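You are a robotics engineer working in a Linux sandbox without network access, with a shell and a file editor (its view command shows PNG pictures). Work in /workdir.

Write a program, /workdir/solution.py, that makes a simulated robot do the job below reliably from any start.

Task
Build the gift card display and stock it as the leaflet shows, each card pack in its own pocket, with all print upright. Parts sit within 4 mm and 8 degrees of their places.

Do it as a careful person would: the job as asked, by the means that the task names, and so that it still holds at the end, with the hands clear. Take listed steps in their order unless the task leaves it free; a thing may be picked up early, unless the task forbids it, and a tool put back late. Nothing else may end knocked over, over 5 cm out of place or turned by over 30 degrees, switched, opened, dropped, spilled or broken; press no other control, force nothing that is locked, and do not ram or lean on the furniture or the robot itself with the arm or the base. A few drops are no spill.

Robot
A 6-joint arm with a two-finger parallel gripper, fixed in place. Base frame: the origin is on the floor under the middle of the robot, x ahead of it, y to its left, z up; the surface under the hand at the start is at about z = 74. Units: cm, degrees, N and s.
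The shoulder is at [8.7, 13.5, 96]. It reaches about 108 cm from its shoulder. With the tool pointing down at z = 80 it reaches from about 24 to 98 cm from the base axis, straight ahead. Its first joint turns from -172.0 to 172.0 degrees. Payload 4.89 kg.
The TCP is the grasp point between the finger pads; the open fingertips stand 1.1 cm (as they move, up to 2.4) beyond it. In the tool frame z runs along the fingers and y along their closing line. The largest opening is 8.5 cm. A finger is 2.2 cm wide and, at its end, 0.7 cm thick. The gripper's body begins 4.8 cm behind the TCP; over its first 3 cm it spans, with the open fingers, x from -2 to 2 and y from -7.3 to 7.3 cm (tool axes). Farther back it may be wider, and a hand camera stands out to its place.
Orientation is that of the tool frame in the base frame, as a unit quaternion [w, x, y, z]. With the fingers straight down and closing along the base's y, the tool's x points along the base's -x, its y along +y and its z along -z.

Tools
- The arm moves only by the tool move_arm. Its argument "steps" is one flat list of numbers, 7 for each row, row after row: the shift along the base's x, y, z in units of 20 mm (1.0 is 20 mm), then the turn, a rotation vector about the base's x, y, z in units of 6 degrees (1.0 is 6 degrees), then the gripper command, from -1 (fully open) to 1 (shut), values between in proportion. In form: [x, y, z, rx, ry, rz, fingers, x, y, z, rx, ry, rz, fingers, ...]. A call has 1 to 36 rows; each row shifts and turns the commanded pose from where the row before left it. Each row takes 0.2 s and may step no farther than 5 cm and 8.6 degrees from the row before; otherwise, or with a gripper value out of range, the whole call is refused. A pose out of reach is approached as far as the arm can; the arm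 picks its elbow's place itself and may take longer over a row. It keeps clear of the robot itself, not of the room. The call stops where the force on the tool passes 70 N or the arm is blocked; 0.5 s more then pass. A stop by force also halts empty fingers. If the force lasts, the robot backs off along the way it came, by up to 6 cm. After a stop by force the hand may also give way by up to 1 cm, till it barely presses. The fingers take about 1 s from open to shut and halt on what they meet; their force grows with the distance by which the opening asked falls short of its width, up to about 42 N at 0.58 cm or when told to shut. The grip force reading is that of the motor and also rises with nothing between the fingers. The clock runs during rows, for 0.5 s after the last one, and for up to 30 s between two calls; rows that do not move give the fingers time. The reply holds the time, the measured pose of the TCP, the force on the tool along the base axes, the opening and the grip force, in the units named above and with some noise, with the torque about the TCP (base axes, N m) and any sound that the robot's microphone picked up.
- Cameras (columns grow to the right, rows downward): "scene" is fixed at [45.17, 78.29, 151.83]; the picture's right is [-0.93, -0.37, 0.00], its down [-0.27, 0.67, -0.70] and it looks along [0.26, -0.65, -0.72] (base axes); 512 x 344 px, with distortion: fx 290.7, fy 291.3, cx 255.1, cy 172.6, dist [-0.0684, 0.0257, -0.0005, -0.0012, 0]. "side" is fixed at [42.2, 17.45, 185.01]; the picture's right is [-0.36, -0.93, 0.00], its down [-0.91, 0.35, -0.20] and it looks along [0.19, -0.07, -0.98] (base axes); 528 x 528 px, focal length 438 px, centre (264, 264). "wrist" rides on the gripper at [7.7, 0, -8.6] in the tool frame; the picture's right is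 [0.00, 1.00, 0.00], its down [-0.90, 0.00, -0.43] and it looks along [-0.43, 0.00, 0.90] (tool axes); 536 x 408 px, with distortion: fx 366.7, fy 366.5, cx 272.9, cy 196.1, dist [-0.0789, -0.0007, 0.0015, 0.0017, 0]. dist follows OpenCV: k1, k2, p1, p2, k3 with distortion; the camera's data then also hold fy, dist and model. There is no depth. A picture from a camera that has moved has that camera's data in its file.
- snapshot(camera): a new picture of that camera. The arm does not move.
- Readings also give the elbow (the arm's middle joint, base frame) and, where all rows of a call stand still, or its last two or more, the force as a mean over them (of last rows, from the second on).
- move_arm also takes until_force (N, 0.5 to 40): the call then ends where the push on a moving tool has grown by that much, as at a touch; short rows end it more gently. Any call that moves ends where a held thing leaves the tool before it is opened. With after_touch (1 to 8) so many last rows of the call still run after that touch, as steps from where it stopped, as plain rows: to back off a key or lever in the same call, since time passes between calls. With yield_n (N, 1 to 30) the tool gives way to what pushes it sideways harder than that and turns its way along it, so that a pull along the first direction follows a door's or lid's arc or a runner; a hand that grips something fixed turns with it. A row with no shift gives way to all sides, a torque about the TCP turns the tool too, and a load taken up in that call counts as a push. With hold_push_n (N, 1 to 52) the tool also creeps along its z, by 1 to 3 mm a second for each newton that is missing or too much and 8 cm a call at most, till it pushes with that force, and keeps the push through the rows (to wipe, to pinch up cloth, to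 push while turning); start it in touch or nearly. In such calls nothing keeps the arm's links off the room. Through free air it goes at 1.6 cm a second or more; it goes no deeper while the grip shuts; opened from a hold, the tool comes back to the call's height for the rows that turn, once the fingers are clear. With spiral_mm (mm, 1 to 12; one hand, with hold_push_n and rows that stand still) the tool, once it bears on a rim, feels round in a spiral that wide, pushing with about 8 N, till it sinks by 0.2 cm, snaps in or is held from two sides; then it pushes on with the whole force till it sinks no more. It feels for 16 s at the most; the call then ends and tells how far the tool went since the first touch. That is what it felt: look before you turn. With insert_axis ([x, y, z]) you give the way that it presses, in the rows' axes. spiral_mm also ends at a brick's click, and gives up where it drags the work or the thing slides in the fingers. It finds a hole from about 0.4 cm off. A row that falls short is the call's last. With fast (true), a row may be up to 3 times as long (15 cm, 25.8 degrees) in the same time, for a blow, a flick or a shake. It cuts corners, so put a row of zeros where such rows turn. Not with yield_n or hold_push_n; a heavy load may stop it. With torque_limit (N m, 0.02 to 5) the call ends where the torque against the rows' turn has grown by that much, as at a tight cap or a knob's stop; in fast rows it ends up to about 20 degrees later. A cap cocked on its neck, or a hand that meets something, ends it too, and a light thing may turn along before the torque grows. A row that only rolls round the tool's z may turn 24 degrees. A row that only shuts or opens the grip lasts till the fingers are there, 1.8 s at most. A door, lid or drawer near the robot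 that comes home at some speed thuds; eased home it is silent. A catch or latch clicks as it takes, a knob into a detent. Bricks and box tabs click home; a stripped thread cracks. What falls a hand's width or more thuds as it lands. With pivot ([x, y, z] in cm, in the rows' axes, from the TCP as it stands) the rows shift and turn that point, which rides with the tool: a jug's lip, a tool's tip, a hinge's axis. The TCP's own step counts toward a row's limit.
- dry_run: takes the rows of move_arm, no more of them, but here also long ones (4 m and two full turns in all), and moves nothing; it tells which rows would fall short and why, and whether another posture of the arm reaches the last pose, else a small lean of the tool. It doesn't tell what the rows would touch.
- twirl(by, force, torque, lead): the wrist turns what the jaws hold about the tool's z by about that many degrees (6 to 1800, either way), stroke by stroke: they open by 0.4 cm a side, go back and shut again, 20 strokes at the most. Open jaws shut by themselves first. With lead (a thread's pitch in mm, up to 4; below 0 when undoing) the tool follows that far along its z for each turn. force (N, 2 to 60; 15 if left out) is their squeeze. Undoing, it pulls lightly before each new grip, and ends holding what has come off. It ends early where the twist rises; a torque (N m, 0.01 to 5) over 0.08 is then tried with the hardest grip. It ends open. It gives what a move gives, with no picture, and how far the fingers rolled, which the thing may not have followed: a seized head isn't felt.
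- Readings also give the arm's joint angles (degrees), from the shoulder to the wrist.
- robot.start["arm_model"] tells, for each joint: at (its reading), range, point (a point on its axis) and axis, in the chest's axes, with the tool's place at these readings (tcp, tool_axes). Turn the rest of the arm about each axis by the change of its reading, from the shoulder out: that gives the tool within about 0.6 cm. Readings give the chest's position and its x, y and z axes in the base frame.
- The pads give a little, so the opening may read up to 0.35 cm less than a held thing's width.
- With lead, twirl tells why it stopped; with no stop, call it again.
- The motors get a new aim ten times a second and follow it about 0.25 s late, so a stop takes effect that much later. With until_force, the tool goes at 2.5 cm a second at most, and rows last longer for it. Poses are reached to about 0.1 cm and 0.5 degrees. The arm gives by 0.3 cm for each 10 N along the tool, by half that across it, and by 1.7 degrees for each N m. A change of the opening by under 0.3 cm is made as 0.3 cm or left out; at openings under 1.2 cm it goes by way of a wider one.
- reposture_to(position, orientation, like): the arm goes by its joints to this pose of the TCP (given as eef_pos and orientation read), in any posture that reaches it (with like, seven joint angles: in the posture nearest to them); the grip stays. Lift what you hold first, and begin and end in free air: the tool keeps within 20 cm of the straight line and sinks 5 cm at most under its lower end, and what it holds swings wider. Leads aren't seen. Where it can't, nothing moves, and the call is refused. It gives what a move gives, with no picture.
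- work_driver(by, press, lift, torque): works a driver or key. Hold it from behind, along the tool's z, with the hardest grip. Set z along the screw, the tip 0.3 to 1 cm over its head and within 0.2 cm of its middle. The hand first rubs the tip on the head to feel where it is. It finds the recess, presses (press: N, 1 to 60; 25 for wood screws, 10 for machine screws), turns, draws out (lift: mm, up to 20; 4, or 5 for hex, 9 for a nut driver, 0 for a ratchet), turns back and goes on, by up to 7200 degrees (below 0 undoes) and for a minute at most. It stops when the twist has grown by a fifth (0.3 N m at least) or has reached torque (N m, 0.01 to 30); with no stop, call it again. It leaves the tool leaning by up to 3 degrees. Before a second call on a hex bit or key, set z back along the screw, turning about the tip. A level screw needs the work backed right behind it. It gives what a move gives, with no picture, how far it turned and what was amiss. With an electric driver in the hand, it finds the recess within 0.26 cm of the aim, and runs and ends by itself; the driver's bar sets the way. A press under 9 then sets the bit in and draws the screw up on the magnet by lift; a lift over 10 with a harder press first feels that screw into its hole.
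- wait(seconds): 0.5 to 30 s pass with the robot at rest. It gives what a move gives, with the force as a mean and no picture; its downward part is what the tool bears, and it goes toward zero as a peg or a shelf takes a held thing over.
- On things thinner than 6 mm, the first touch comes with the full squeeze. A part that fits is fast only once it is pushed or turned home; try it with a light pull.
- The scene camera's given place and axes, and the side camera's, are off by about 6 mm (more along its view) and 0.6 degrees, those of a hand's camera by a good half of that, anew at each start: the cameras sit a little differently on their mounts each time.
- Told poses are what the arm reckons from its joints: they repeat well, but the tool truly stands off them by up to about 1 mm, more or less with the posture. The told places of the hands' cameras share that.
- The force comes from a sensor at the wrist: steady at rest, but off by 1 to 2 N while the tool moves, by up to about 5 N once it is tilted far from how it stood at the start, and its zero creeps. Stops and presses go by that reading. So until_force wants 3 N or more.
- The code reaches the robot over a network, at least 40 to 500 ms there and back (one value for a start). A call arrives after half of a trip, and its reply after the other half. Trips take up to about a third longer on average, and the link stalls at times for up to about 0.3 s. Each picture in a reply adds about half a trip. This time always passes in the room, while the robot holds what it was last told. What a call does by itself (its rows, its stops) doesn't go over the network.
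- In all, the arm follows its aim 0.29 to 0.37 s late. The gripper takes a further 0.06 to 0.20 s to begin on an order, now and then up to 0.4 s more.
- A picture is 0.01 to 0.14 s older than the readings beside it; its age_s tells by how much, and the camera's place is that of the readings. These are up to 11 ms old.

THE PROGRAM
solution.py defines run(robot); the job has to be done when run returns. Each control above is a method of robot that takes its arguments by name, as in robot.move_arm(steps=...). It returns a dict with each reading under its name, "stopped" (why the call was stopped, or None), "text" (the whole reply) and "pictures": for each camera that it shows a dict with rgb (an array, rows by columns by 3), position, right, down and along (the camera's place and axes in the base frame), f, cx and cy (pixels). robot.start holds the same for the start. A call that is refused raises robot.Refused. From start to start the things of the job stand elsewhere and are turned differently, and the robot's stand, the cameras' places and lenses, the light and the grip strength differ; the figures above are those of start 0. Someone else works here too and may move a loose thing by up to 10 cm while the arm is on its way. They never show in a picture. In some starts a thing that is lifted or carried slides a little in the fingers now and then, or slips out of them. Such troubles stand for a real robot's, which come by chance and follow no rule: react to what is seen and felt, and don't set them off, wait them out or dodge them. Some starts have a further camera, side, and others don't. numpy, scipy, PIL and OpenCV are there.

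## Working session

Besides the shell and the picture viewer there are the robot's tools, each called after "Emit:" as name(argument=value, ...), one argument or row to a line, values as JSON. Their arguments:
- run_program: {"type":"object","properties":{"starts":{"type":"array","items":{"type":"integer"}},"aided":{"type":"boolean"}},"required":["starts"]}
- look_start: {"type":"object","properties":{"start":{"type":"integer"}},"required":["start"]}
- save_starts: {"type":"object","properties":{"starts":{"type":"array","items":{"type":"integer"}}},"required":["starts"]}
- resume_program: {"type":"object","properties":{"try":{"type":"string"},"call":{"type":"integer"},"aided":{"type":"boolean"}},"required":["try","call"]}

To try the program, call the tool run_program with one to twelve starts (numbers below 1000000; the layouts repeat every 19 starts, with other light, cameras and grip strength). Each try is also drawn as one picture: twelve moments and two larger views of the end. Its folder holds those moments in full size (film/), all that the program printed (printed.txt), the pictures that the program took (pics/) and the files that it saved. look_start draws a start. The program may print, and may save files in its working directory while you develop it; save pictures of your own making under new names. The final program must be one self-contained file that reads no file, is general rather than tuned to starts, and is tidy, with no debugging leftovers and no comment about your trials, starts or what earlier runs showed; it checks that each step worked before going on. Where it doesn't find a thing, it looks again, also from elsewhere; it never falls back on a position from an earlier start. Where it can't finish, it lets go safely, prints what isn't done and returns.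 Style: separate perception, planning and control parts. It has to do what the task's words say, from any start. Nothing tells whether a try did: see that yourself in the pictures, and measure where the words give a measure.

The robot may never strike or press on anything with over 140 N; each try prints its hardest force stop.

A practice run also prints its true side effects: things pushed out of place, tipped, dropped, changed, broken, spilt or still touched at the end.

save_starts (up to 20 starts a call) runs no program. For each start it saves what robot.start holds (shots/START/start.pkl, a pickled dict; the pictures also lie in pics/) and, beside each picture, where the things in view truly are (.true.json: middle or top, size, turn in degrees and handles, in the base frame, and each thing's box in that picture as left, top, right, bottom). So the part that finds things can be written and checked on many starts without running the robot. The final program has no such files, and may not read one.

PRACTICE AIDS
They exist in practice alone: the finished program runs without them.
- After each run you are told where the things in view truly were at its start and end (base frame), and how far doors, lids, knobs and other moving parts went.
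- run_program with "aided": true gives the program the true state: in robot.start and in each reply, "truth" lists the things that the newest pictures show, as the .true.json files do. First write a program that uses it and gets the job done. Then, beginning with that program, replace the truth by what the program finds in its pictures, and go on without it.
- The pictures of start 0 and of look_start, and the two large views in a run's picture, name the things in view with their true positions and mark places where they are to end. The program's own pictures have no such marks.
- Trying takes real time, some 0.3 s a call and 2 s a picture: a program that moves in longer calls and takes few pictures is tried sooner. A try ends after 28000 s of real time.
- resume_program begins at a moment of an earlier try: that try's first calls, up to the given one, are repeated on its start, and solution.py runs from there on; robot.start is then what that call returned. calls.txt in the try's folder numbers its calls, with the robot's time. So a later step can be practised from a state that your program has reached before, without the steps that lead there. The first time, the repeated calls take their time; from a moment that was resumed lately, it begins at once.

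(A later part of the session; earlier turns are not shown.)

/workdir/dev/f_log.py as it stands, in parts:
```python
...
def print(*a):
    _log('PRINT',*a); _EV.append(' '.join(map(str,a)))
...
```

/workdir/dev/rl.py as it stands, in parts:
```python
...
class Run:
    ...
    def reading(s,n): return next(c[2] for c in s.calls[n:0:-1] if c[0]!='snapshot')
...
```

```bash
cd /workdir/dev; cat src/40_edges.py
```

```text
# ======================================================================================
# Perception: pictures, and fitting shapes to their edges
# ======================================================================================

@dataclass(eq=False)
class Thing:
    name: str
    shape: Shape
    colour: str
    pose: np.ndarray = None
    last_seen: np.ndarray = None

    def forget(self):
        if self.pose is not None:
            self.pose, self.last_seen = None, self.pose

    @property
    def middle(self):
        return carried(self.pose, self.shape.middle)

    @property
    def level(self):
        """An upright frame in the thing's middle, turned as its length lies, or its height if it is on end."""
        return frame(self.middle, heading_of(self.pose[:3, 0 if abs(self.pose[2, 0]) < 0.9 else 2]) * UP)

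    @property
    def heights(self):
        """How high over the table its lowest and its highest point are."""
        levels = carried(self.pose, self.shape.skin)[:, 2] - TABLE_HEIGHT
        return levels.min(), levels.max()

    @property
    def racked(self):
        return self.shape in RACKS and self.pose[2, 2] > 0.99 and abs(self.pose[2, 3] - TABLE_HEIGHT - RACK_FLOOR) < 0.4


class WristCamera:
    """The camera's told place on the tool, and how it truly sits as against that."""

    def __init__(self):
        self.mount, self.sightings = CAMERA_MOUNT, 0
        self.error, self.calibrated = np.eye(4), False

    def note_mount(self, mount):
        self.sightings += 1
        self.mount = nudged(self.mount, offset(self.mount, mount) / self.sightings)


class Picture:
    def __init__(self, data, camera, opening):
        self.camera, self.opening = camera, round(float(opening), 1)
        self.rgb = np.asarray(data['rgb'], np.uint8)
        self.height, self.width = self.rgb.shape[:2]
        axes = np.array([data['right'], data['down'], data['along']], float).T
        self.told = frame(data['position'], Rotation.from_matrix(axes).as_rotvec(degrees=True))
        self.focal = np.array([data['f'], data.get('fy', data['f'])])
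        self.centre = np.array([data['cx'], data['cy']])
        self.distortion = data.get('dist', np.zeros(5))
        smooth = cv2.GaussianBlur(self.rgb.astype(np.float32), (0, 0), 0.6)
        self.slopes = [cv2.Scharr(smooth, cv2.CV_32F, *order).astype(np.int16) for order in ((1, 0), (0, 1))]
        self.grain = float(np.median(np.linalg.norm(self.slopes[0], axis=2))) + 10
        self.cache = {}

    @property
    def pose(self):
        return self.told @ self.camera.error

    @property
    def tool(self):
        return self.told @ inverse(self.camera.mount)

    def project(self, points):
        """Pixels of points in the base frame; those out of the lens's field land far outside."""
        local = carried(inverse(self.pose), points)
        x, y = (local[..., i] / np.maximum(local[..., 2], 1e-3) for i in (0, 1))
        square = np.minimum(x * x + y * y, 1.6)
        k1, k2, p1, p2, k3 = self.distortion
        gain = 1 + square * (k1 + square * (k2 + square * k3))
        near = square < 1.6
        column = x * gain + near * (2 * p1 * x * y + p2 * (square + 2 * x * x))
        row = y * gain + near * (p1 * (square + 2 * y * y) + 2 * p2 * x * y)
        return np.clip(np.stack([column, row], -1) * self.focal + self.centre, -9999, 9999)

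    def rays(self, pixels):
        """The points that lie 1 cm deep along the pixels' lines of sight."""
        lens = np.array([[self.focal[0], 0, self.centre[0]], [0, self.focal[1], self.centre[1]], [0, 0, 1]])
        flat = cv2.undistortPoints(pixels[:, None].astype(float), lens, np.array(self.distortion, float))[:, 0]
        return carried(self.pose, np.column_stack([flat, np.ones(len(flat))]))

    def free(self):
        """1 where the hand doesn't cover the picture."""
        key = ('free', self.camera.calibrated)
        if key not in self.cache:
            mask = np.ones((self.height, self.width), np.uint8)
            spheres = hand_spheres(self.opening)
            centres = carried(self.tool, spheres[:, :3])
            depths = carried(inverse(self.pose), centres)[:, 2]
            slack = 0.17 if self.camera.calibrated else 0.5
            for pixel, depth, sphere in zip(self.project(centres), depths, spheres):
                if sphere[3] < 1 and depth > 4:
                    radius = self.focal[0] * (1.15 * sphere[3] + slack) / depth
                    cv2.circle(mask, tuple(int(v) for v in pixel), int(radius), 0, -1)
            self.cache[key] = mask
        return self.cache[key]

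    def shows(self, pixels, border=4):
        inside = (pixels > border).all(-1) & (pixels < (self.width - border, self.height - border)).all(-1)
        return inside & (sampled(self.free(), pixels) > 0)


def sampled(image, pixels):
    """The image's values at an array of pixels, 0 outside."""
    pixels = np.asarray(pixels, np.float32)
    rows = pixels.reshape(len(pixels), int(np.prod(pixels.shape[1:-1])), 2)
    if not len(rows):
        return np.zeros(pixels.shape[:-1] + image.shape[2:], np.float32)
    values = cv2.remap(image, rows, None, cv2.INTER_LINEAR)
    return values.reshape(pixels.shape[:-1] + image.shape[2:]).astype(np.float32)


def entries(eye, points, thing):
    """At what share of the way from the eye to each point the thing is met; inf if it is missed."""
    back = inverse(thing.pose)
    origin = carried(back, eye)
    rays = carried(back, points) - origin
    rays[np.abs(rays) < 1e-9] = 1e-9

    def met(low, high, ways):
        first, second = (low + 0.03 - origin) / ways, (high - 0.03 - origin) / ways
        entry, leave = np.minimum(first, second).max(1), np.maximum(first, second).min(1)
        return np.where((entry < leave) & (leave > 0), entry, np.inf)

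    shares = met(thing.shape.low, thing.shape.high, rays)
    near = np.isfinite(shares)
    if near.any() and len(thing.shape.boxes) > 1:
        shares[near] = np.min([met(low, high, rays[near]) for low, high in thing.shape.boxes], axis=0)
    return shares


def hidden(eye, points, things):
    """Which of the points one of the things hides from the eye."""
    covered = np.zeros(len(points), bool)
    for thing in things:
        covered |= entries(eye, points, thing) < 1
    return covered


class EdgeSight:
    """The edge points of a thing that one picture should show, and the contrast across each."""

    STEP = 0.5

    def __init__(self, picture, thing, others, reach, anchor):
        shape, pose = thing.shape, thing.pose
        points = carried(pose, shape.points)
        pixels = picture.project(points)
        tangents = picture.project(points + 0.02 * shape.directions @ pose[:3, :3].T) - pixels
        local = carried(inverse(picture.pose), points)
        scale = picture.focal[0] / np.maximum(local[:, 2], 1e-3)
        keep = picture.shows(pixels) & (np.linalg.norm(tangents, axis=1) > 0.02 * 0.15 * scale)
        keep[keep] = ~hidden(picture.pose[:3, 3], points[keep], [thing, *others])
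        points, local, pixels, tangents = points[keep], local[keep], pixels[keep], unit(tangents[keep])
        normals = tangents @ np.array([[0, 1], [-1, 0]])
        pull = np.stack([((picture.project(points + 0.01 * axis) - pixels) * normals).sum(1) / 0.01
                         for axis in np.eye(3)], 1)
        in_anchor, in_camera = pull @ anchor[:3, :3], pull @ picture.pose[:3, :3]
        self.by_pose = np.hstack([in_anchor, np.radians(np.cross(carried(inverse(anchor), points), in_anchor))])
        self.by_camera = -np.hstack([in_camera, np.radians(np.cross(local, in_camera))])
        self.pixels, self.normals, self.numbers = pixels, normals, shape.edge_numbers[keep]
        self.outer = self._outer(picture, thing, local[:, 2], pull, points)
        self.weights = self._weights(tangents)
        self.across = np.arange(-reach, reach + self.STEP / 2, self.STEP)
        self.contrast = self._contrast(picture, tangents)

    @staticmethod
    def _outer(picture, thing, depths, pull, points):
        """Which points lie on the outline, with the background on one side."""
        eye = picture.pose[:3, 3]
        aside = pull / (pull * pull).sum(1, keepdims=True)
        met = [hidden(eye, eye + 3 * (points + 1.5 * side * aside - eye), [thing]) for side in (-1, 1)]
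        return met[0] != met[1]

    def _weights(self, tangents):
        """Points of one edge count as a few; inner edges that crowd another count little."""
        gaps = self.pixels[None] - self.pixels[:, None]
        beside = np.abs((gaps * self.normals[:, None]).sum(2)) < 3
        along = np.abs((gaps * tangents[:, None]).sum(2)) < 14
        rival = (np.abs(tangents @ tangents.T) > 0.95) & (self.numbers[None] != self.numbers[:, None])
        crowded = (beside & along & rival).any(1) & ~self.outer
        counts = np.bincount(self.numbers, minlength=1)[self.numbers]
        return np.where(crowded, 0.03, 1.0) * np.minimum(1, 2.5 / np.sqrt(counts))

    def _contrast(self, picture, tangents):
        spots = self.pixels[:, None] + self.across[None, :, None] * self.normals[:, None]
        slope_x, slope_y = (sum(sampled(slope, spots + tap * tangents[:, None]) for tap in (-2, -1, 0, 1, 2)) / 5
                            for slope in picture.slopes)
        normal, tangent = (((slope_x * way[:, None, :1] + slope_y * way[:, None, 1:]) ** 2).sum(2)
                           for way in (self.normals, tangents))
        return np.sqrt(np.maximum(normal - tangent, 0)) * picture.shows(spots) / picture.grain

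    def nearest_edges(self, reach):
        """For each point, the pixels to the picture's best edge nearby, and that edge's contrast."""
        before, at, after = self.contrast[:, :-2], self.contrast[:, 1:-1], self.contrast[:, 2:]
        places = self.across[1:-1]
        merit = np.where((at > before) & (at >= after), np.sqrt(at), 0) * np.exp(-(places / reach) ** 2)
        rows, best = np.arange(len(at)), merit.argmax(1)
        before, at, after = before[rows, best], at[rows, best], after[rows, best]
        fraction = 0.5 * (before - after) / np.minimum(before - 2 * at + after, -1e-6)
        return places[best] + self.STEP * np.clip(fraction, -1, 1), np.where(merit[rows, best] > 0, at, 0)


@dataclass
class Fit:
    """How things must move to match the pictures, and the share of their edges that then agrees.

    The weakest share is that of the edges which pin the things down along one level axis.
    """
    motion: np.ndarray
    support: float = 0.0
    weakest: float = 0.0
    expected: float = 0.0

    @property
    def merit(self):
        return self.support + 0.5 * self.weakest


def search_edges(sights, spread):
    """The step within the spread that lays the most points on edges."""
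    contrast = np.vstack([sight.contrast for sight in sights]).astype(np.float32)
    weights = np.concatenate([sight.weights for sight in sights])
    used = np.flatnonzero(weights > 0.1)
    used = used[::max(1, len(used) // 300)]
    if len(used) < 6:
        return np.zeros(6)
    strength = contrast[used] / (contrast[used] + 4)
    moves = (np.vstack([sight.by_pose for sight in sights])[used] / EdgeSight.STEP).astype(np.float32)
    weights, width = weights[used] / weights[used].sum(), strength.shape[1]
    random = np.random.default_rng(0)
    trials = random.uniform(-1, 1, (3000, 6)) * random.uniform(0.3, 1, (3000, 1)) * spread
    trials[0] = 0
    for blur, kept, scatter in ((2.0, 30, 0.12), (1.2, 12, 0.05), (0.7, 5, 0.02), (0.4, 1, 0)):
        soft = cv2.GaussianBlur(cv2.dilate(strength, np.ones((1, 2 * round(blur) + 1))), (0, 1), 2 * blur)
        columns = np.clip(np.rint(trials.astype(np.float32) @ moves.T).astype(int) + width // 2, 0, width - 1)
        scores = soft[np.arange(len(used)), columns] @ weights - 0.015 * ((trials / spread) ** 2).sum(1)
        best = trials[np.argsort(-scores)[:kept]]
        around = np.repeat(best, 1200 // kept, 0)
        trials = np.vstack([best, around + scatter * spread * random.normal(size=around.shape)])
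    return best[0]


def edge_equations(sights, reach):
    """Pixel misses of all edge points, how far each is to be trusted and how well it agrees, and their weights."""
    misses, contrast = (np.concatenate(parts) for parts in zip(*(s.nearest_edges(reach) for s in sights)))
    weights = np.concatenate([sight.weights for sight in sights])
    trust = weights * contrast ** 2 / (contrast ** 2 + 16) / (1 + (2.5 * misses / reach) ** 2) ** 2 / 0.5 ** 2
    agreement = np.exp(-(misses / 1.2) ** 4) * contrast ** 4 / (contrast ** 4 + 2.5 ** 4)
    return misses, trust, agreement, weights


def fit_edges(pictures, things, anchor, spread, others=()):
    """Fits things that move as one; their poses are good to the spread, a shift and a turn in the anchor's axes."""
    spread, total = np.asarray(spread, float), np.zeros(6)

    def sights(reach):
        moved = nudged(anchor, total)
        trials = [replace(thing, pose=moved @ inverse(anchor) @ thing.pose) for thing in things]
        return [EdgeSight(picture, trial, [*others, *(other for other in trials if other is not trial)], reach, moved)
                for picture in pictures for trial in trials]

    glimpses = sights(1)
    counts = np.reshape([len(sight.pixels) for sight in glimpses], (len(pictures), -1)).sum(1)
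    pictures = [picture for picture, count in zip(pictures, counts) if count > 5]
    if not pictures:
        return Fit(np.eye(4))
    moves = np.vstack([sight.by_pose for sight in glimpses]) * spread
    reach = int(np.clip(np.percentile(np.linalg.norm(moves, axis=1), 90), 3, 70)) + 3
    for share in (1, 0.3) if reach > 16 else (1,):
        total += search_edges(sights(int(share * reach)), share * spread)
    for reach in (3.0, 2.0, 1.5, 1.5):
        current = sights(4)
        misses, trust, agreement, weights = edge_equations(current, reach)
        slopes = np.vstack([sight.by_pose for sight in current])
        knowledge = slopes.T @ (slopes * trust[:, None]) + np.diag(4 / spread ** 2)
        total += np.linalg.solve(knowledge, slopes.T @ (trust * misses) - 4 * total / spread ** 2)
    pinning = weights[:, None] * unit(slopes[:, :3])[:, :2] ** 2
    support, weakest = weights @ agreement / (weights.sum() + 2), (agreement @ pinning + 0.7) / (pinning.sum(0) + 1)
    return Fit(nudged(anchor, total) @ inverse(anchor), support, weakest.min(), weights.sum())


def calibrate(camera, pictures, base):
    """Finds how the camera sits and where the base stands from views all round it."""
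    choices = []
    for pose in (base.pose, base.pose @ HALF_TURN):
        fits = [fit_edges([picture], [replace(base, pose=pose)], pose, (1.5, 1.5, 1.2, 1, 1, 4)) for picture in pictures]
        views = [(picture, fit.motion @ pose) for picture, fit in zip(pictures, fits) if fit.support > 0.45]
        choices.append((sum(fit.support * fit.expected for fit in fits), pose, views))
    _, base.pose, views = max(choices, key=lambda choice: choice[0])
    if len(views) < 4:
        return False
    spread, total = np.array([0.5] * 6 + [1.0, 1.0, 0.3, 0.03, 0.03, 3.0]), np.zeros(12)
    for reach in (None, 3.0, 2.0, 1.5, 1.5):
        if reach is None:
            sights = [EdgeSight(picture, replace(base, pose=pose), [], 1, pose) for picture, pose in views]
            misses = np.concatenate([sight.by_pose @ offset(base.pose, pose) for sight, (_, pose) in zip(sights, views)])
            trust = np.concatenate([sight.weights for sight in sights])
        else:
            sights = [EdgeSight(picture, base, [], 4, base.pose) for picture, _ in views]
            misses, trust, agreement, weights = edge_equations(sights, reach)
        slopes = np.vstack([np.hstack([sight.by_camera, sight.by_pose]) for sight in sights])
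        knowledge = slopes.T @ (slopes * trust[:, None]) + np.diag(1 / spread ** 2)
        step = np.linalg.solve(knowledge, slopes.T @ (trust * misses) - total / spread ** 2)
        total += step
        camera.error, base.pose = nudged(camera.error, step[:6]), nudged(base.pose, step[6:])
    camera.calibrated = np.average(agreement, weights=weights) > 0.5
    return camera.calibrated
```

```bash
cd /workdir/dev; cat src/50_finder.py src/55_scene.py; cat f_log.py f_drop.py build.py
```

```text
# ======================================================================================
# Perception: finding things by their colour
# ======================================================================================

HUES = {'red': (2, 9), 'coral': (13, 8), 'orange': (21, 9), 'yellow': (38, 11), 'green': (133, 30),
        'blue': (224, 20), 'purple': (271, 22), 'pink': (334, 16)}
TABLE_AREA = ((16.0, 122.0), (-76.0, 70.0))


def balanced(picture):
    """Hue, saturation and value of the picture, with the grey table as the unit of colour."""
    if 'grey' not in picture.cache:
        pixels = picture.project(grid(np.arange(30, 100, 1.0), np.arange(-60, 55, 1.0), [TABLE_HEIGHT]))
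        colours = sampled(picture.rgb, pixels[picture.shows(pixels)])
        greys = colours[colours.min(1) > 0.72 * colours.max(1)]
        if len(greys) < 50:
            greys = picture.rgb[picture.free() > 0]
        dull = greys[greys.sum(1) <= np.percentile(greys.sum(1), 85)]
        picture.cache['grey'] = np.maximum(np.median(dull, axis=0), 1).astype(np.float32)
    return cv2.cvtColor(picture.rgb / picture.cache['grey'], cv2.COLOR_RGB2HSV)


def likeness(picture, colour):
    """How much each pixel looks like the colour, from 0 to 1."""
    if colour not in picture.cache:
        hue, saturation, value = np.moveaxis(balanced(picture), 2, 0)
        if colour == 'white':
            image = np.clip((value - 1.15) / 0.4, 0, 1) * np.clip((0.3 - saturation) / 0.1, 0, 1)
            size = 2 * int(1.3 * picture.focal[0] / max(picture.pose[2, 3] - TABLE_HEIGHT, 12)) + 1
            image = cv2.morphologyEx(image, cv2.MORPH_CLOSE, cv2.getStructuringElement(cv2.MORPH_ELLIPSE, (size, size)))
        else:
            middle, width = HUES[colour]
            image = np.exp(-(wrapped(hue - middle) / width) ** 4) * np.clip((saturation - 0.15) / 0.15, 0, 1)
            image = cv2.morphologyEx(image * (value > 0.2), cv2.MORPH_CLOSE, np.ones((5, 5)))
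        picture.cache[colour] = (255 * image).astype(np.uint8)
    return picture.cache[colour] * np.float32(1 / 255)


def blind_depths(picture, colour, known):
    """For each pixel, the depth behind which the known things leave nothing to learn of the colour."""
    small = (picture.height // 4, picture.width // 4)
    points = picture.rays(grid(np.arange(small[0]), np.arange(small[1]))[:, ::-1] * 4 + 1.5)
    depths = np.full(len(points), 1e3, np.float32)
    for thing in known:
        met = entries(picture.pose[:3, 3], points, thing)
        alike = thing.colour == colour or thing.shape is LEAFLET
        depths = np.minimum(depths, np.where(alike & np.isfinite(met), 0, met + 1).astype(np.float32))
    depths = cv2.erode(depths.reshape(small), np.ones((3, 3)))
    return cv2.resize(depths, (picture.width, picture.height), interpolation=cv2.INTER_NEAREST) * picture.free()


@dataclass
class Pattern:
    """A pose of rest over the table's origin, and the probes that tell it.

    A probe is a colour, a height, spots in x and y, and a weight: below 0 where the colour must be absent.
    """
    rest: np.ndarray
    probes: list
    symmetric: bool


@lru_cache(maxsize=None)
def resting_pattern(shape, colour, tilt=(0, 0, 0), raised=0.0):
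    rest = shifted(shape.rest(tilt), raised * UP)
    size = np.abs(rest[:3, :3]) @ shape.size
    tall, reach = size[2], size[:2] / 2 + 1.6
    spots = grid(*(np.arange(-extent // 0.25, extent // 0.25 + 1) * 0.25 for extent in reach))
    heights = np.linspace(raised + tall - 0.2, max(raised + 0.3, 2.3 * bool(raised)), 1 if tall < 3.5 else 4)
    random, probes = np.random.default_rng(0), []
    for height in np.roll(heights, len(heights) // 2):
        gaps = shape.gaps(carried(inverse(rest), np.column_stack([spots, np.full(len(spots), height)])))
        for chosen, weight in ((gaps < 0.16, 1.0), ((gaps > 0.7) & (gaps < 1.5), -0.6)):
            probes.append((colour, height, random.permutation(spots[chosen])[:90], weight / len(heights)))
    return Pattern(rest, probes, shape is not SIDE)


def leaflet_pattern():
    """The leaflet's blue drawings, the white paper between them and the bare table at its foot."""
    rows = [('white', 5.0, [(-19, -15), (-4, 4), (16, 19)], 0.3), ('blue', 5.0, [(-19, -15), (-4, 4), (16, 19)], -0.2),
            ('blue', 7.3, [(6, 14)], 0.2), ('blue', 1.6, [(6, 14)], 0.2), ('blue', 21.4, [(-18, -12.5)], 0.15),
            ('white', 11.0, [(11, 19)], 0.15), ('white', 5.0, [(-24, -22), (22, 24)], -0.2)]
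    probes = [('white', 0.0, grid(np.arange(-20, 20.0), [-2.5, -1.5]), -0.2)]
    for colour, rise, stretches, weight in reversed(rows):
        points = carried(LEAFLET_REST, grid(np.concatenate([np.arange(*part, 0.5) for part in stretches]), [0], [rise]))
        probes.insert(0, (colour, points[0, 2], points[:, :2], weight))
    return Pattern(LEAFLET_REST, probes, False)


class Scan:
    """How likely a colour is at each spot over the table, by what all the pictures show there."""

    CELL, MARGIN = 0.5, 70

    def __init__(self, pictures, known, area=TABLE_AREA):
        self.pictures, self.known = pictures, known
        self.xs, self.ys = (np.arange(low, high, self.CELL) for low, high in area)
        self.blind, self.layers = {}, {}

    def layer(self, colour, height):
        if colour not in self.blind:
            self.blind[colour] = [blind_depths(picture, colour, self.known) for picture in self.pictures]
        if (colour, height) not in self.layers:
            points = np.stack(np.broadcast_arrays(self.xs[:, None], self.ys, TABLE_HEIGHT + height), -1)
            total, count = np.full(points.shape[:2], 0.05), 0.25
            for picture, blind in zip(self.pictures, self.blind[colour]):
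                pixels = picture.project(points)
                seen = sampled(blind, pixels) > np.maximum((points - picture.pose[:3, 3]) @ picture.pose[:3, 2], 1)
                total, count = total + seen * sampled(likeness(picture, colour), pixels), count + seen
            self.layers[colour, height] = np.pad((total / count).astype(np.float32), self.MARGIN)
        return self.layers[colour, height]

    def guesses(self, pattern, count=4):
        """The best (score, pose) pairs for the pattern, placed anywhere and turned in any way."""
        margin, first = self.MARGIN, self.layer(*pattern.probes[0][:2])
        likely = cv2.dilate(first, np.ones((11, 11) if pattern.rest is LEAFLET_REST else (5, 5))) > 0.4
        cells = np.flatnonzero(np.pad(likely[margin:-margin, margin:-margin], margin))
        cells = cells[::1 + len(cells) // 6000]
        yaws, stride = np.arange(-180, 180, 5), first.shape[1]
        scores = np.zeros((len(yaws), len(cells)), np.float32)
        for colour, height, spots, weight in pattern.probes:
            layer = self.layer(colour, height).ravel()
            for row, yaw in enumerate(yaws):
                steps = np.rint(spots @ frame(turn=yaw * UP)[:2, :2].T / self.CELL).astype(int) @ (stride, 1)
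                scores[row] += weight * layer[cells[:, None] + steps].mean(1)
        places = np.column_stack([self.xs[cells // stride - margin], self.ys[cells % stride - margin]])
        found = []
        while len(found) < count and scores.size and scores.max() > 0.12:
            row, cell = np.unravel_index(scores.argmax(), scores.shape)
            pose = frame((*places[cell], TABLE_HEIGHT), yaws[row] * UP) @ pattern.rest
            found.append((float(scores[row, cell]), pose))
            turned = np.abs(wrapped(yaws - yaws[row]))
            alike = (np.minimum(turned, 180 - turned) if pattern.symmetric else turned) < 12
            scores[np.ix_(alike, np.linalg.norm(places - places[cell], axis=1) < 2.0)] = 0
        return found


# ======================================================================================
# Perception: what stands where
# ======================================================================================

PACK_COLOURS = ('red', 'orange', 'green', 'blue', 'purple', 'pink')
FALLS = {SIDE: [(90, 0, 0), (-90, 0, 0)], HEADER: [(90, 0, 0)], STRIP: [(90, 0, 0)],
         SHELF: [(90, 0, 0), (0, 90, 0)], PACK: [(90, 0, 0), (0, 90, 0)]}


def freedom(thing, shift):
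    """The spread of a thing's pose if it may be off by this shift: what rests flat on the table stays flat."""
    turn = 5 * shift
    if thing.racked or thing.shape is LEAFLET:
        return shift, shift, 0.1, 2.0, 0.1, turn
    if np.abs(thing.pose[2, :3]).max() > 0.9995 and thing.heights[0] < 0.25:
        return shift, shift, 0.1, 0.1, 0.1, turn
    return shift, shift, shift / 2, turn, turn, turn


def leanings(thing):
    """The poses of a thing that is propped up along one edge or at one end, and else rests on the table."""
    pitch = np.degrees(2.5 / thing.shape.size[0])
    for way, turn in itertools.product((-1, 1), ((25, 0, 0), (50, 0, 0), (0, pitch, 0), (0, 2 * pitch, 0))):
        tilted = replace(thing, pose=thing.level @ frame(turn=way * np.array(turn)) @ inverse(thing.level) @ thing.pose)
        yield shifted(tilted.pose, -tilted.heights[0] * UP)


class Scene:
    """The things on the table; a thing's pose is None while it isn't known."""

    LIKELY, SURE, BEYOND_DOUBT = 0.72, 0.9, 1.15

    def __init__(self):
        self.camera = WristCamera()
        self.base, self.leaflet = Thing('base', BASE, 'blue'), Thing('leaflet', LEAFLET, 'white')
        self.parts = [Thing('header', HEADER, 'blue'), Thing('strip', STRIP, 'coral')]
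        self.parts += [Thing('side', SIDE, 'yellow') for _ in range(2)]
        self.parts += [Thing('shelf', SHELF, 'white') for _ in range(3)]
        self.parts += [Thing(f'{colour} pack', PACK, colour) for colour in PACK_COLOURS]
        self.racks = [Thing('rack', shape, 'white') for shape in (SIDE_RACK, SIGN_RACK)]

    def known(self, *but):
        return [thing for thing in [self.base, self.leaflet, *self.racks, *self.parts]
                if thing.pose is not None and thing not in but]

    def missing(self):
        return [thing for thing in [self.leaflet, *self.parts] if thing.pose is None]

    def sketch(self, pictures):
        """Places the base and the leaflet by colour alone, as the camera isn't calibrated yet."""
        for thing, pattern in ((self.base, resting_pattern(BASE, 'blue')), (self.leaflet, leaflet_pattern())):
            guesses = Scan(pictures, self.known(thing)).guesses(pattern, 1)
            thing.pose = guesses[0][1] if guesses and guesses[0][0] > 0.55 else None

    def guesses(self, thing, scan, fallen):
        """Poses that the thing may have: standing as it is laid out, or in any way if it may have fallen."""
        if thing.shape is LEAFLET:
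            return [pose for _, pose in scan.guesses(leaflet_pattern(), 2)]
        rests = [((0, 0, 0), RACK_FLOOR * (thing.shape in RACKS))]
        if fallen:
            rests += [*itertools.product(FALLS[thing.shape], (0.0, BASE_TOP)), ((0, 0, 0), BASE_TOP)]
        scored = [guess for rest in rests for guess in scan.guesses(resting_pattern(thing.shape, thing.colour, *rest))]
        scored = sorted(scored, key=lambda guess: -guess[0])[:10]
        poses = [pose for score, pose in scored if score > max(0.25, 0.7 * scored[0][0])]
        if fallen and thing.shape in (SHELF, HEADER):
            poses = [pose @ flip for pose in poses for flip in flips(thing.shape)[::2]]
        if thing.shape is SIDE:
            poses += [other.pose @ frame((0, way * 2 * RACKS[SIDE][1], 0)) for other in self.known(thing)
                      if other.shape is SIDE and other.racked for way in (-1, 1)]
        return poses if thing.last_seen is None else [*poses, thing.last_seen]

    def plausible(self, thing, pictures, others):
        """Whether a thing at this pose is clear of its likes and shows its colour; white tells too little."""
        points = carried(thing.pose, thing.shape.core)
        if any(other.shape.spans(carried(inverse(other.pose), points)).mean() > 0.2
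               for other in others if other.colour == thing.colour and other.shape not in (LEAFLET, BASE)):
            return False
        shades = []
        for picture in pictures:
            pixels = picture.project(points)
            seen = picture.shows(pixels) & ~hidden(picture.pose[:3, 3], points, others)
            shades += list(sampled(likeness(picture, thing.colour), pixels[seen]))
        return thing.colour == 'white' or sum(shades) >= 0.3 * len(shades)

    def best_fit(self, thing, pictures, poses, spread, best=(0.0, None)):
        """The merit and the pose that the best of these guesses comes to, if it beats the best so far."""
        others = self.known(thing)
        for pose in poses:
            trial = replace(thing, pose=pose)
            fit = fit_edges(pictures, [trial], trial.level, spread(trial), others)
            if fit.merit > best[0] and self.plausible(replace(thing, pose=fit.motion @ pose), pictures, others):
                best = fit.merit, fit.motion @ pose
        return best

    def find(self, thing, pictures, area=TABLE_AREA, fallen=False):
        """Searches the pictures for the thing, and notes its pose if its edges bear it out."""
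        poses = self.guesses(thing, Scan(pictures, self.known(thing), area), fallen)
        best = self.best_fit(thing, pictures, poses, lambda trial: freedom(trial, 1.4))
        if fallen and best[0] < self.BEYOND_DOUBT and thing.shape is not LEAFLET:
            leaning = [pose for guess in poses[:4] for pose in leanings(replace(thing, pose=guess))]
            best = self.best_fit(thing, pictures, leaning, lambda _: (1.2, 1.2, 0.8, 14, 7, 7), (best[0] + 0.05, best[1]))
        thing.pose = best[1] if best[0] > self.LIKELY else None

    def find_missing(self, pictures, area=TABLE_AREA, fallen=False):
        found = self.missing()
        for thing in found:
            self.find(thing, pictures, area, fallen)
        found = [thing for thing in found if thing.pose is not None]
        for rack in self.racks:
            self.find_rack(rack, [part for part in found if part.racked and RACKS[part.shape][0] is rack.shape], pictures)
        for part in found:
            self.face_print(part, pictures, either_way_up=abs(part.pose[2, 2]) < 0.7)

    def find_rack(self, rack, parts, pictures):
        """A rack stands between the two parts that it holds, or to one side of a single one."""
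        if len(parts) == 2:
            rack.pose = shifted(parts[0].level, (parts[1].pose - parts[0].pose)[:3, 3] / 2)
            rack.pose[2, 3] = TABLE_HEIGHT
        elif parts:
            poses = [parts[0].level @ frame((0, way * RACKS[parts[0].shape][1], TABLE_HEIGHT - parts[0].middle[2]))
                     for way in (-1, 1)]
            rack.pose = self.best_fit(rack, pictures, poses, lambda trial: freedom(trial, 0.4))[1]

    def refit(self, thing, pictures, spread):
        """Improves a known thing's pose; tells whether the pictures show it about there."""
        fit = fit_edges(pictures, [thing], thing.level, spread, self.known(thing))
        seen = fit.support > 0.5 and fit.weakest > 0.4
        if seen:
            thing.pose = fit.motion @ thing.pose
        return seen

    def forget_moved(self, things, pictures):
        """Drops the poses of the things that the pictures should show, and don't show plainly."""
        for thing in things:
            fit = fit_edges(pictures, [thing], thing.level, freedom(thing, 0.4), self.known(thing))
            if fit.expected > 8 * len(pictures) and fit.merit < self.SURE:
                thing.forget()

    def find_at(self, part, pictures, place):
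        """Looks for a part in its place, or caught higher up and aslant; its pose is None if it isn't there."""
        def spread(_):
            return 0.3, 0.15, 0.3, 3, 1, 0.6

        best = self.best_fit(part, pictures, [place], spread)
        if best[0] < 1.05:
            caught = [shifted(place, rise * UP) @ frame(turn=(0, pitch, 0)) for rise in np.arange(0.5, 2.6, 0.5)
                      for pitch in np.degrees(np.arange(-2, 3) * min(rise, 1.0) / part.shape.size[0])]
            best = self.best_fit(part, pictures, caught, spread, (best[0] + 0.05, best[1]))
        part.forget()
        part.pose = best[1] if best[0] > self.SURE else None

    def ink(self, part, pose, pictures):
        """How many spots on the upper half of the part's front show print, and how many are seen."""
        length, thickness, height = part.shape.size
        spots = grid(np.linspace(-0.4, 0.4, 40) * length, [-thickness / 2], np.linspace(0.57, 0.9, 8) * height)
        points, counts = carried(pose, spots), np.zeros(2)
        for picture in pictures:
            eye, pixels = picture.pose[:3, 3], picture.project(points)
            if angle_between(eye - pose[:3, 3], -pose[:3, 1]) < 72:
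                pixels = pixels[picture.shows(pixels) & ~hidden(eye, points, self.known(part))]
                shades = sampled(picture.rgb, pixels).min(1)
                if len(shades) > 40:
                    counts += (shades > 1.25 * np.percentile(shades, 25) + 12).sum(), len(shades)
        return counts

    def face_print(self, part, pictures, either_way_up, enough=1.0):
        """Turns the frame of a printed part so that the print is in the upper half of its front.

        It stays as it is if that shows a large enough share of ink. Packs are printed on both faces.
        """
        if part.shape in PRINTED and part.pose is not None:
            count = 4 if either_way_up and part.shape is not HEADER else 2
            poses = [part.pose @ flip for flip in flips(part.shape)[:count]]
            counts = np.array([self.ink(part, pose, pictures) for pose in poses])
            if part.shape is PACK:
                counts = np.repeat(counts[::2] + counts[1::2], 2, axis=0)
            part.pose = poses[np.argmax(np.minimum((counts[:, 0] + 2.4) / (counts[:, 1] + 40), enough))]

    def read_plan(self, pictures):
        """The pack colour of each pocket in the leaflet's plan, by (row, side); None if unclear."""
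        pockets = list(itertools.product(range(len(NOTCHES)), (-1, 1)))
        votes = np.zeros((len(pockets), len(PACK_COLOURS)))
        for number, (row, side) in enumerate(pockets):
            drawn = grid(side * POCKET_X + np.linspace(-3, 3, 9), [SIDE_Y + NOTCHES[row][0]]) * PLAN_SCALE + PLAN_MIDDLE
            points = carried(self.leaflet.pose, np.insert(drawn, 1, -0.2, axis=1))
            seen = 1.0
            for picture in pictures:
                pixels = picture.project(points)
                pixels = pixels[picture.shows(pixels) & ~hidden(picture.pose[:3, 3], points, self.known())]
                votes[number] += [sampled(likeness(picture, colour), pixels).sum() for colour in PACK_COLOURS]
                seen += len(pixels)
            votes[number] /= seen
        rows, columns = linear_sum_assignment(-votes)
        if np.sort(votes[rows, columns])[1] < 0.3:
            return None
        return {pockets[row]: PACK_COLOURS[column] for row, column in zip(rows, columns)}

    def hold_in(self, picture, part, fresh=False):
        """Refits a held part, which may have slid down or pivoted between the pads; tells whether it is seen.

        Only a fresh grip is fitted across the pads as well: after that they keep it in their plane.
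        """
        pads = picture.tool @ frame((0, 0, fingertip(picture.opening) - 0.8))
        ahead = unit(np.cross(pads[:3, 1], UP))
        pads[:3, 0], pads[:3, 2] = ahead, np.cross(ahead, pads[:3, 1])
        across, lean = (0.15, 0.6) if fresh else (0.02, 0.08)
        still = 0.08 if fresh else 0.02, across, 0.06, lean, 0.2, lean
        slid, pivoted = (0.08, across, 0.3, lean, 0.2, lean), (0.08, across, 0.3, lean, 2.0, lean)
        slides, best = np.arange(0, 2.2, 0.3), (0.0, None)
        for cases in ([(slide, 0, slid if slide else still) for slide in slides],
                      itertools.product(slides, np.arange(-16, 17, 4), [pivoted])):
            for slide, pivot, spread in cases if best[0] < self.BEYOND_DOUBT else ():
                trial = replace(part, pose=pads @ frame((0, 0, -slide), (0, pivot, 0)) @ inverse(pads) @ part.pose)
                fit = fit_edges([picture], [trial], pads, spread, self.known(part))
                merit = fit.merit - 0.06 * slide - {still: 0, slid: 0.07, pivoted: 0.13}[spread]
                if fit.support > 0.6 and merit > best[0]:
                    best = merit, fit.motion @ trial.pose
        if best[1] is not None:
            part.pose = best[1]
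        return best[1] is not None

    def register(self, pictures, display, reach=0.4, guess=None):
        """Shifts the display as a whole to where the pictures show it; False if they show that it is gone."""
        motion = np.eye(4) if guess is None else guess @ inverse(self.base.pose)
        trials = [replace(thing, pose=motion @ thing.pose) for thing in display]
        fit = fit_edges(pictures, trials, trials[0].level, (reach, reach, 0.1, 0.1, 0.1, 2 * reach), self.known(*display))
        if fit.merit > self.LIKELY:
            for thing, trial in zip(display, trials):
                thing.pose = fit.motion @ trial.pose
        return fit.merit > self.LIKELY or (guess is None and (fit.merit > 0.6 or fit.expected < 60))

    def relocate(self, pictures, display):
        """Searches the pictures for a display that has been moved; tells whether it is found."""
        guesses = Scan(pictures, self.known(*display)).guesses(resting_pattern(BASE, 'blue'))
        poses = [pose if pose[:3, 0] @ self.base.pose[:3, 0] > 0 else pose @ HALF_TURN for _, pose in guesses]
        return any(self.register(pictures, display, 2.0, pose) for pose in poses)


import pickle,time,traceback,builtins
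_L=[]; _T0=time.time(); _CALLS=[]; _LOGF=open('log.txt','w'); _EV=[]
np.set_printoptions(precision=2,suppress=True,linewidth=200)
_PK=open('rec.pkl','wb')
def _dump(x): pickle.dump(x,_PK); _PK.flush()
def _log(*a): builtins.print(*a,file=_LOGF,flush=True)
def print(*a):
    _log('PRINT',*a); _EV.append(' '.join(map(str,a)))
class _Rec:
    def __init__(s,r): s.r=r; s.start=r.start; s.Refused=r.Refused; s.n=0; s.truth=None; s.np=0
    def __getattr__(s,name):
        def call(**k):
            out=getattr(s.r,name)(**k); s.n+=1; _dump(('call',name,k,{a:b for a,b in out.items() if a!='pictures'}))
            if out.get('truth'): s.truth=out['truth']
            if name=='snapshot': s.np+=1; _log(f'  #{s.n} snap {s.np-1}')
            else: _log(f"  #{s.n} {name} {len(k.get('steps',[]))//7}r {k.get('until_force','')} t={out['time']} p={out['eef_pos']} F={out['ft_force']} T={out['ft_torque']} w={out['width']} g={out['gripper_force']}",out['stopped'] or '',*[l for l in out['text'].split('\n') if 'sound' in l or 'heard' in l])
            return out
        return call
def _wrap(cls,name,after):
    f=getattr(cls,name)
    def g(self,*a,**k):
        t=time.process_time()
        try: r=f(self,*a,**k)
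        except Trouble as e: _log(f'{name} TROUBLE {e}'); raise
        m=after(self,r,*a,**k)
        if m: _log(f'{name}: {m} ({time.process_time()-t:.1f}s)')
        return r
    setattr(cls,name,g)
_fe=fit_edges; _FITS=[]; _LAST=[]
def fit_edges(pictures,things,anchor,spread,others=()):
    f=_fe(pictures,things,anchor,spread,others); _LAST.append(f); return f
def _best():
    f=max(_LAST,key=lambda f:f.merit,default=None); n=len(_LAST); _LAST.clear()
    return f'sup {f.support:.2f} weak {f.weakest:.2f} of {f.expected:.0f} n{n}' if f else ''
def _clear(cls,name):
    f=getattr(cls,name)
    def g(self,*a,**k):
        _LAST.clear(); self._was={t:t.pose for t in self.known()}; return f(self,*a,**k)
    setattr(cls,name,g)
def _note(s,kind,t):
    _dump(('fit',_REC.n,kind,t.name,None if t.pose is None else t.pose.copy(),[(o.name,o.pose.copy()) for o in s.known(t)],s.camera.error,s.camera.mount,s._was.get(t)))
    if t.pose is None: return 'NONE'
    return offset(s._was[t],t.pose) if t in s._was else f'at {t.middle} up {t.pose[2,:3]}'
for _n in('refit','hold_in','register','find','find_at'): _clear(Scene,_n)
_wrap(Scene,'refit',lambda s,r,t,*a:f'{t.name} {r} {_note(s,"refit",t)} {_best()}')
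_wrap(Scene,'hold_in',lambda s,r,p,t,*a,**k:f'{t.name} {r} {_note(s,"hold",t)} {_best()}')
_wrap(Scene,'register',lambda s,r,*a,**k:f'{r} {_note(s,"register",s.base)} {_best()}')
_wrap(Scene,'find',lambda s,r,t,*a:f'{t.name} {_note(s,"find",t)} {_best()}')
_wrap(Scene,'face_print',lambda s,r,t,*a,**k:f'{t.name} up {t.pose[2,:3]}' if _REC.n>30 and t.pose is not None and t.shape in PRINTED and t.pose[2,2]<0.9 else None)
_wrap(Scene,'find_at',lambda s,r,t,p,place:f'== {t.name} {_note(s,"at",t) is None or ""} {None if t.pose is None else offset(place,t.pose)} {_best()}')
_wrap(Planner,'plan',lambda s,r,*a:(f'{r.part.name} -> {r.seat.name} tilt {angle_between(r.pick.grasp.tool(r.part.pose)[:3,2],-UP):.0f} tips {offset(POINTING_DOWN,r.pick.grasp.tips)} roll {r.pick.roll} open {r.pick.opening:.1f} back {r.pick.back} lift {r.pick.lift:.1f}' if r else 'NONE'))
_wrap(Router,'route',lambda s,r,*a:'NONE' if r is None else None)
_wrap(Job,'plan_drop',lambda s,r,*a:f'hover {r.hover:.1f} rel {r.release:.1f} open {r.opening:.1f} back {r.back}')
_wrap(Job,'take',lambda s,r,*a:f'hold {offset(POINTING_DOWN,s.hand.hold)}')
_wrap(Job,'put',lambda s,r,*a:'ok')
_wrap(Job,'measure',lambda s,r,seat:f'part-seat {offset(seat.pose,s.hand.part.pose if s.hand.part.pose[:3,0]@seat.pose[:3,0]>0 else s.hand.part.pose@HALF_TURN)}')
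_run=run
def run(robot):
    global _REC
    _REC=_Rec(robot); _dump(('start',{a:b for a,b in robot.start.items() if a!='pictures'}))
    try: _run(_REC)
    except Exception: _log(traceback.format_exc()); _EV.append(traceback.format_exc()[-300:])
    finally:
        builtins.print(len(_EV)-1,'troubles;',_EV[-1][:300])
# practice only: lets parts fall on purpose, to exercise the rescue
_KINDS=(SHELF,PACK); _CHANCE=0.6; _DROPPED=Counter(); _RNG=None
_take=Job.take
def _take_and_drop(self,part,pick):
    global _RNG
    _take(self,part,pick)
    if _RNG is None: _RNG=np.random.default_rng(int(abs(part.middle[1])*1e5))
    _DROPPED[part]+=1
    if part.shape in _KINDS and _DROPPED[part]==1 and part.pose[2,2]>0.9 and _RNG.random()<_CHANCE:
        arm=self.arm; arm.slide(_RNG.uniform(4,7)*UP)
        level=replace(part,pose=arm.tool@self.hand.hold).level
        for way in _RNG.permutation([-1,1]):
            goal=level@frame(turn=(way*_RNG.uniform(25,40),0,0))@inverse(level)@arm.tool
            if self.router.room([goal],self.hand.body,self.scene.known(part))>0.5: arm.follow([goal]); break
        arm.grip(arm.opening+2.5); arm.grip(0.0)
        raise Trouble(f'PRACTICE DROP of the {part.name}')
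Job.take=_take_and_drop
import glob,sys
src=''.join(open(f).read() for f in sorted(glob.glob('/workdir/dev/src/*.py')))
src=src.rstrip('\n')+'\n'
for f in sys.argv[1:]: src+='\n\n'+open(f'/workdir/dev/{f}').read()
open('/workdir/solution.py','w').write(src)
print(len(src.splitlines()),'lines')
```

```bash
cd /workdir/dev; python build.py f_log.py; cp -r src src_v5; cat rl.py lib.py s1.py s2.py | head -150; ls ../runs | tail -30
```

```text
1974 lines
from lib import *
import json,os
from PIL import Image
NM={'side':'stepped side','shelf':'card shelf','strip':'orange strip','header':'header sign','base':'display base','leaflet':'leaflet'}
def shape_of(n,pose=None): return {'side':SIDE,'shelf':SHELF,'strip':STRIP,'header':HEADER,'base':BASE,'leaflet':LEAFLET,'rack':SIDE_RACK}.get(n,PACK)
def colour_of(n): return {'side':'yellow','shelf':'white','strip':'coral','header':'blue','base':'blue','leaflet':'white','rack':'white'}.get(n,n.split()[0])
def thing(n,p): return Thing(n,shape_of(n),colour_of(n),p)
def things(L):
    out=[thing(n,p) for n,p in L]
    for t in out:
        if t.name=='rack' and t.pose[1,3]>0: t.shape=SIGN_RACK
    return out
def tool(r):
    w,x,y,z=r['orientation']; return frame(r['eef_pos'],Rotation.from_quat([x,y,z,w]).as_rotvec(degrees=True))
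class Run:
    def __init__(s,name):
        s.dir=f'/workdir/runs/{name}'; s.calls=[None]; s.fits=[]
        with open(s.dir+'/rec.pkl','rb') as f:
            while True:
                try: x=pickle.load(f)
                except Exception: break
                if x[0]=='start': s.start=x[1]
                elif x[0]=='call': s.calls.append(x[1:])
                else: s.fits.append(x[1:])
        s.cam=WristCamera()
        if s.fits: s.cam.error,s.cam.mount,s.cam.calibrated=s.fits[-1][5],s.fits[-1][6],True
    def reading(s,n): return next(c[2] for c in s.calls[n:0:-1] if c[0]!='snapshot')
    def pic(s,n):
        f=sorted(glob.glob(f'{s.dir}/pics/*_wrist.json'),key=lambda f:int(os.path.basename(f).split('_')[0]))[len(s.snaps(1,n))]
        d=json.load(open(f)); d['rgb']=np.array(Image.open(f[:-4]+'png').convert('RGB'))
        p=Picture(d,s.cam,s.reading(n)['width']); assert np.linalg.norm(p.tool[:3,3]-s.reading(n)['eef_pos'])<0.7,(f,n)
        return p
    def snaps(s,a,b): return [n for n in range(a,b+1) if s.calls[n][0]=='snapshot']
    def true(s,n,name,near):
        tn=NM.get(name,name.replace(' pack',' card pack'))
        tr=[t for t in s.calls[n][2].get('truth') or [] if t['name']==tn]
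        return min(tr,key=lambda t:np.linalg.norm(t['centre']-near)) if tr else None
if __name__=='__main__':
    lim=float(sys.argv[2])
    for d in sorted(glob.glob(f'/workdir/runs/{sys.argv[1]}*')):
        R=Run(os.path.basename(d)); out=[]
        for n,kind,name,pose,oth,ce,mo,was in R.fits:
            if pose is None or name=='leaflet': continue
            th=thing(name,pose); t=R.true(n,name,th.middle)
            if t is None: continue
            e=(t['centre']-th.middle)@pose[:3,:3]
            if np.abs(e).max()>lim and np.abs(e).max()<15: out.append(f"{n}{kind[0]}:{name[:5]}{np.round(e,1)}".replace(' ',''))
        print(d[-7:],len(out),*out[:9])
import glob,sys,types,pickle,numpy as np,cv2
src=''.join(open(f).read() for f in sorted(glob.glob('/workdir/dev/src/*.py')))
open('/workdir/dev/sol.py','w').write(src)
from sol import *
import sol
np.set_printoptions(precision=3,suppress=True,linewidth=170)
def from_truth(t):
    return frame((t['centre'][0],t['centre'][1],t['foot_top_z'][0]),(0,0,t['yaw']))
def draw(pic,things,others=(),sc=2,flip=True):
    im=np.clip(pic.rgb[...,::-1]*(0.6+0.4*pic.free()[...,None])+60*(1-pic.free()[...,None]),0,255).astype(np.uint8)
    im=cv2.resize(im,None,fx=sc,fy=sc,interpolation=cv2.INTER_CUBIC)
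    for th in things:
        s=EdgeSight(pic,th,[o for o in others if o is not th],4,th.pose)
        if not len(s.pixels): continue
        m,c=s.nearest_edges(1.5)
        for p,mm,cc,w in zip(s.pixels,m,c,s.weights):
            col=(0,255,0) if abs(mm)<1 and cc>2.5 else (0,0,255)
            if w<0.1: col=(255,128,0)
            cv2.circle(im,tuple(int(round(v)) for v in ((p+0.5)*sc-0.5)*8),10,col,-1,cv2.LINE_AA,3)
    return np.ascontiguousarray(im[::-1,::-1]) if flip else im
def tile(ims,n=2,path='/workdir/view/a.png'):
    ims=list(ims)
    while len(ims)%n: ims.append(ims[0]*0)
    cv2.imwrite(path,np.vstack([np.hstack(ims[i:i+n]) for i in range(0,len(ims),n)]))
SH={'stepped side':SIDE,'card shelf':SHELF,'orange strip':STRIP,'header sign':HEADER,'display base':BASE,'side rack':SIDE_RACK,'sign rack':SIGN_RACK,'leaflet':LEAFLET}
def truth_things(truths):
    th={}
    for tr in truths:
        for t in tr or []: th[(t['name'],tuple(t['centre']))]=t
    out=[]
    for t in th.values():
        sh=SH.get(t['name'],PACK); pose=from_truth(t)
        if sh is LEAFLET: pose=frame((*t['centre'][:2],74),(0,0,t['yaw']))@frame((0,-9.55,0))@LEAFLET_REST
        out.append(Thing(t['name'],sh,'',pose))
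    return out
def surveys():
    for f in sorted(glob.glob('/workdir/runs/*/survey.pkl')):
        S=pickle.load(open(f,'rb')); cam=WristCamera()
        yield int(f.split('start')[1].split('/')[0]),cam,[Picture(s[1],cam,s[5]) for s in S],truth_things([s[2] for s in S])
CO={'stepped side':'yellow','card shelf':'white','orange strip':'coral','header sign':'blue','display base':'blue','leaflet':'white'}
def err(pose,T,name,shape):
    best=None
    for t in T:
        if t.name!=name: continue
        o=offset(t.pose,pose)
        if shape is not SIDE and abs(o[5])>90: o=offset(t.pose,pose@frame(turn=(0,0,180)))
        if best is None or np.linalg.norm(o[:3])<np.linalg.norm(best[:3]): best=o
    return best
import re,sys,glob
for f in sorted(glob.glob(f'/workdir/runs/{sys.argv[1]}*/log.txt')):
    out=[];k=0;stage=0;nm=""
    for l in open(f):
        if l.startswith('plan:') and 'NONE' not in l: k+=1; stage=0; nm=l.split()[1]
        m=re.match(r'hold_in: (.*) (True|False) \[(.*)\] sup',l)
        if m:
            stage+=1; v=[float(x) for x in m[3].split()]
            if max(map(abs,v[:3]))>0.22 or abs(v[4])>1.5: out.append(f'{k}{nm}.{stage}:z{v[2]:.1f}'+(f'x{v[0]:.1f}' if abs(v[0])>.2 else '')+(f'p{v[4]:.0f}' if abs(v[4])>1.5 else ''))
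        if l.startswith('  #') and 'left the tool' in l: out.append(f'{k}{nm}:OUT')
        if 'has moved' in l and l.startswith('PRINT') and k<6: out.append(f'{k}{nm}:MOVED')
    print(f.split('/')[3],' '.join(out))
# the end of each descent: force, stop and height
import re,sys,glob,collections
D=collections.defaultdict(list)
for f in sorted(glob.glob(f'/workdir/runs/{sys.argv[1]}*/log.txt')):
    pend=None
    for l in open(f):
        if l.startswith('plan:') and 'NONE' not in l: nm=l.split('->')[1].split(' tilt')[0].split()[-1]; nm='shelf' if nm.isdigit() else nm
        if l.startswith('plan_drop: hover'): rel=float(l.split()[4])
        m=re.match(r'  #\d+ move_arm \d+r (15|6) .*F=\[(.*?)\]',l)
        if m: pend=(float(m[2].split(',')[2]),'stopped' in l)
        if l.startswith('measure:') and pend:
            z=float(l.split('[')[1].split()[2]); D[nm,rel>0.25].append(f"{pend[0]:.0f}{'S' if pend[1] else ''}@{z:.1f}"); pend=None
for k,v in D.items(): print(k,' '.join(v))
009_start49
009_start50
009_start51
010_start40
010_start41
010_start42
010_start43
010_start44
010_start45
010_start46
010_start47
010_start48
010_start49
010_start50
010_start51
011_start40
011_start43
011_start44
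011_start46
011_start47
011_start48
011_start50
011_start52
011_start53
011_start54
012_start40
012_start46
012_start52
012_start55
013_start0
```

```bash
cd /workdir/dev; cat > s5.py <<'E'
# descents of sides: force change in the seat's axes and the height reached
from rl import *
for d in sorted(glob.glob(f'/workdir/runs/{sys.argv[1]}*')):
    R=Run(os.path.basename(d)); out=[]
    for n,c in enumerate(R.calls):
        if c and c[0]=='move_arm' and c[1].get('until_force')==15:
            h=[f for f in R.fits if f[0]==n+1 and f[1]=='hold']
            if not h or h[0][2]!=sys.argv[2]: continue
            pose=h[0][3]; b=R.reading(n-1)
            F=(np.array(c[2]['ft_force'])-b['ft_force'])@pose[:3,:3]; T=(np.array(c[2]['ft_torque'])-b['ft_torque'])@pose[:3,:3]
            out.append(f"z{pose[2,3]-74.7:.1f}F{np.round(F).astype(int)}T{np.round(T*100).astype(int)}".replace('  ',' ').replace('[ ','['))
    print(d[-7:],*out)
E
OMP_NUM_THREADS=1 python s5.py 011 side; OMP_NUM_THREADS=1 python s5.py 012 side; python s1.py 011; python s1.py 010
```

```text
start40 z1.5F[-1 0 0]T[0 -5 -1] z1.5F[-1 0 -1]T[-1 2 -4] z1.7F[-1 0 3]T[-6 5 -3] z0.1F[-2 1 3]T[-2 -28  5] z0.0F[1 -1 4]T[12 9 -2]
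start43 z1.6F[-1 0 0]T[-3 6 -3] z1.7F[0 1 0]T[-4 -7 -4] z1.8F[-1 -1 2]T[-17  9  3] z0.1F[-1 1 7]T[10 12 1] z0.1F[-1 0 3]T[2 -7 3]
start44 z0.2F[-1 0 5]T[-4 -17  0] z0.2F[0 0 4]T[8 -33  2]
start46 z1.7F[-2 -1 1]T[-1 20 -2] z0.1F[-1 -1 7]T[10 -25  2] z0.1F[0 0 3]T[2 -4 0]
start47 z0.1F[-1 1 4]T[1 0 4] z1.7F[0 0 -1]T[5 1 1] z0.2F[0 0 3]T[5 -15  0]
start48 z0.1F[0 -1 5]T[17 -39  0] z0.1F[0 -1 5]T[-2 -43  0]
start50 z0.2F[-1 1 1]T[-7 -15 -5] z0.1F[-1 0 8]T[5 40 -2]
start52 z1.1F[0 0 -1]T[0 2 -1] z0.8F[0 0 2]T[4 -1 2] z0.2F[-2 0 5]T[-1 -26 -1] z0.2F[-2 1 6]T[1 -14  4]
start53 z0.1F[-2 0 4]T[-10 -15  0] z0.1F[-2 0 6]T[7 -13  1]
start54 z0.1F[0 0 6]T[-1 19 2] z0.1F[0 0 4]T[-1 -15 -2]
start40 z0.1F[-2 -1 4]T[9 21 0] z0.1F[1 1 3]T[-19 -7  2]
start46 z1.8F[-1 -1 0]T[0 10 -2] z1.7F[0 -1 0]T[3 2 -3] z1.8F[-1 1 0]T[-12  1 -2] z1.6F[-1 1 0]T[-12 -16 -1] z0.2F[-1 -2 1]T[-30 -10 -4] z0.1F[0 0 5]T[0 -6 0]
start52 z0.2F[-1 0 5]T[-3 -9 1] z0.1F[-1 0 5]T[9 -7 26]
start55 z0.1F[1 0 5]T[6 35 2] z0.2F[0 0 3]T[4 -29  3]
011_start40 1side.2:z-0.7 3shelf.3:z-0.3 8purple:OUT 17strip.3:z-0.2x0.3p-4
011_start43 1side.2:z-0.6 2side.1:z-1.8 2side.2:z-0.4 3shelf.2:z-0.2 5shelf.2:z-0.4 12header.11:z-0.2x0.5p-3
011_start44 5shelf.1:z-0.8 10green.4:z-0.6 12header.3:z-0.8 13strip.3:z-0.2x-0.2p3
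011_start46 11red.3:z-0.8 12header.4:z-0.3
011_start47 3shelf.1:z-0.9 4shelf.1:z-0.3
011_start48 3shelf:MOVED 5shelf.2:z-0.3 6shelf.1:z-1.0
011_start50 7blue.2:z-0.6 8purple.1:z-1.0
011_start52 1side.8:z0.4x-1.1p8 4shelf:OUT 7orange:OUT 12pink.2:z-0.5 15header.2:z-0.9
011_start53 
011_start54 
010_start40 0:OUT
010_start41 0.17:z-0.4 0:MOVED 0:MOVED 0:MOVED 0:MOVED
010_start42 0.26:z-0.5 0:MOVED 0:MOVED
010_start43 0.10:z-0.2 0:OUT 0:MOVED 0.22:z-2.1 0.23:z-1.9
010_start44 0:OUT 0:MOVED 0:MOVED 0:MOVED
010_start45 0.26:z-0.3
010_start46 0.9:z-0.9 0:OUT 0:MOVED 0:MOVED
010_start47 0.9:z-0.9 0.13:z-0.3 0.19:z-0.3 0:MOVED
010_start48 0:OUT 0.11:z-0.7 0.17:z-0.3
010_start49 0.2:z-0.5
010_start50 0:OUT 0:MOVED
010_start51 
```

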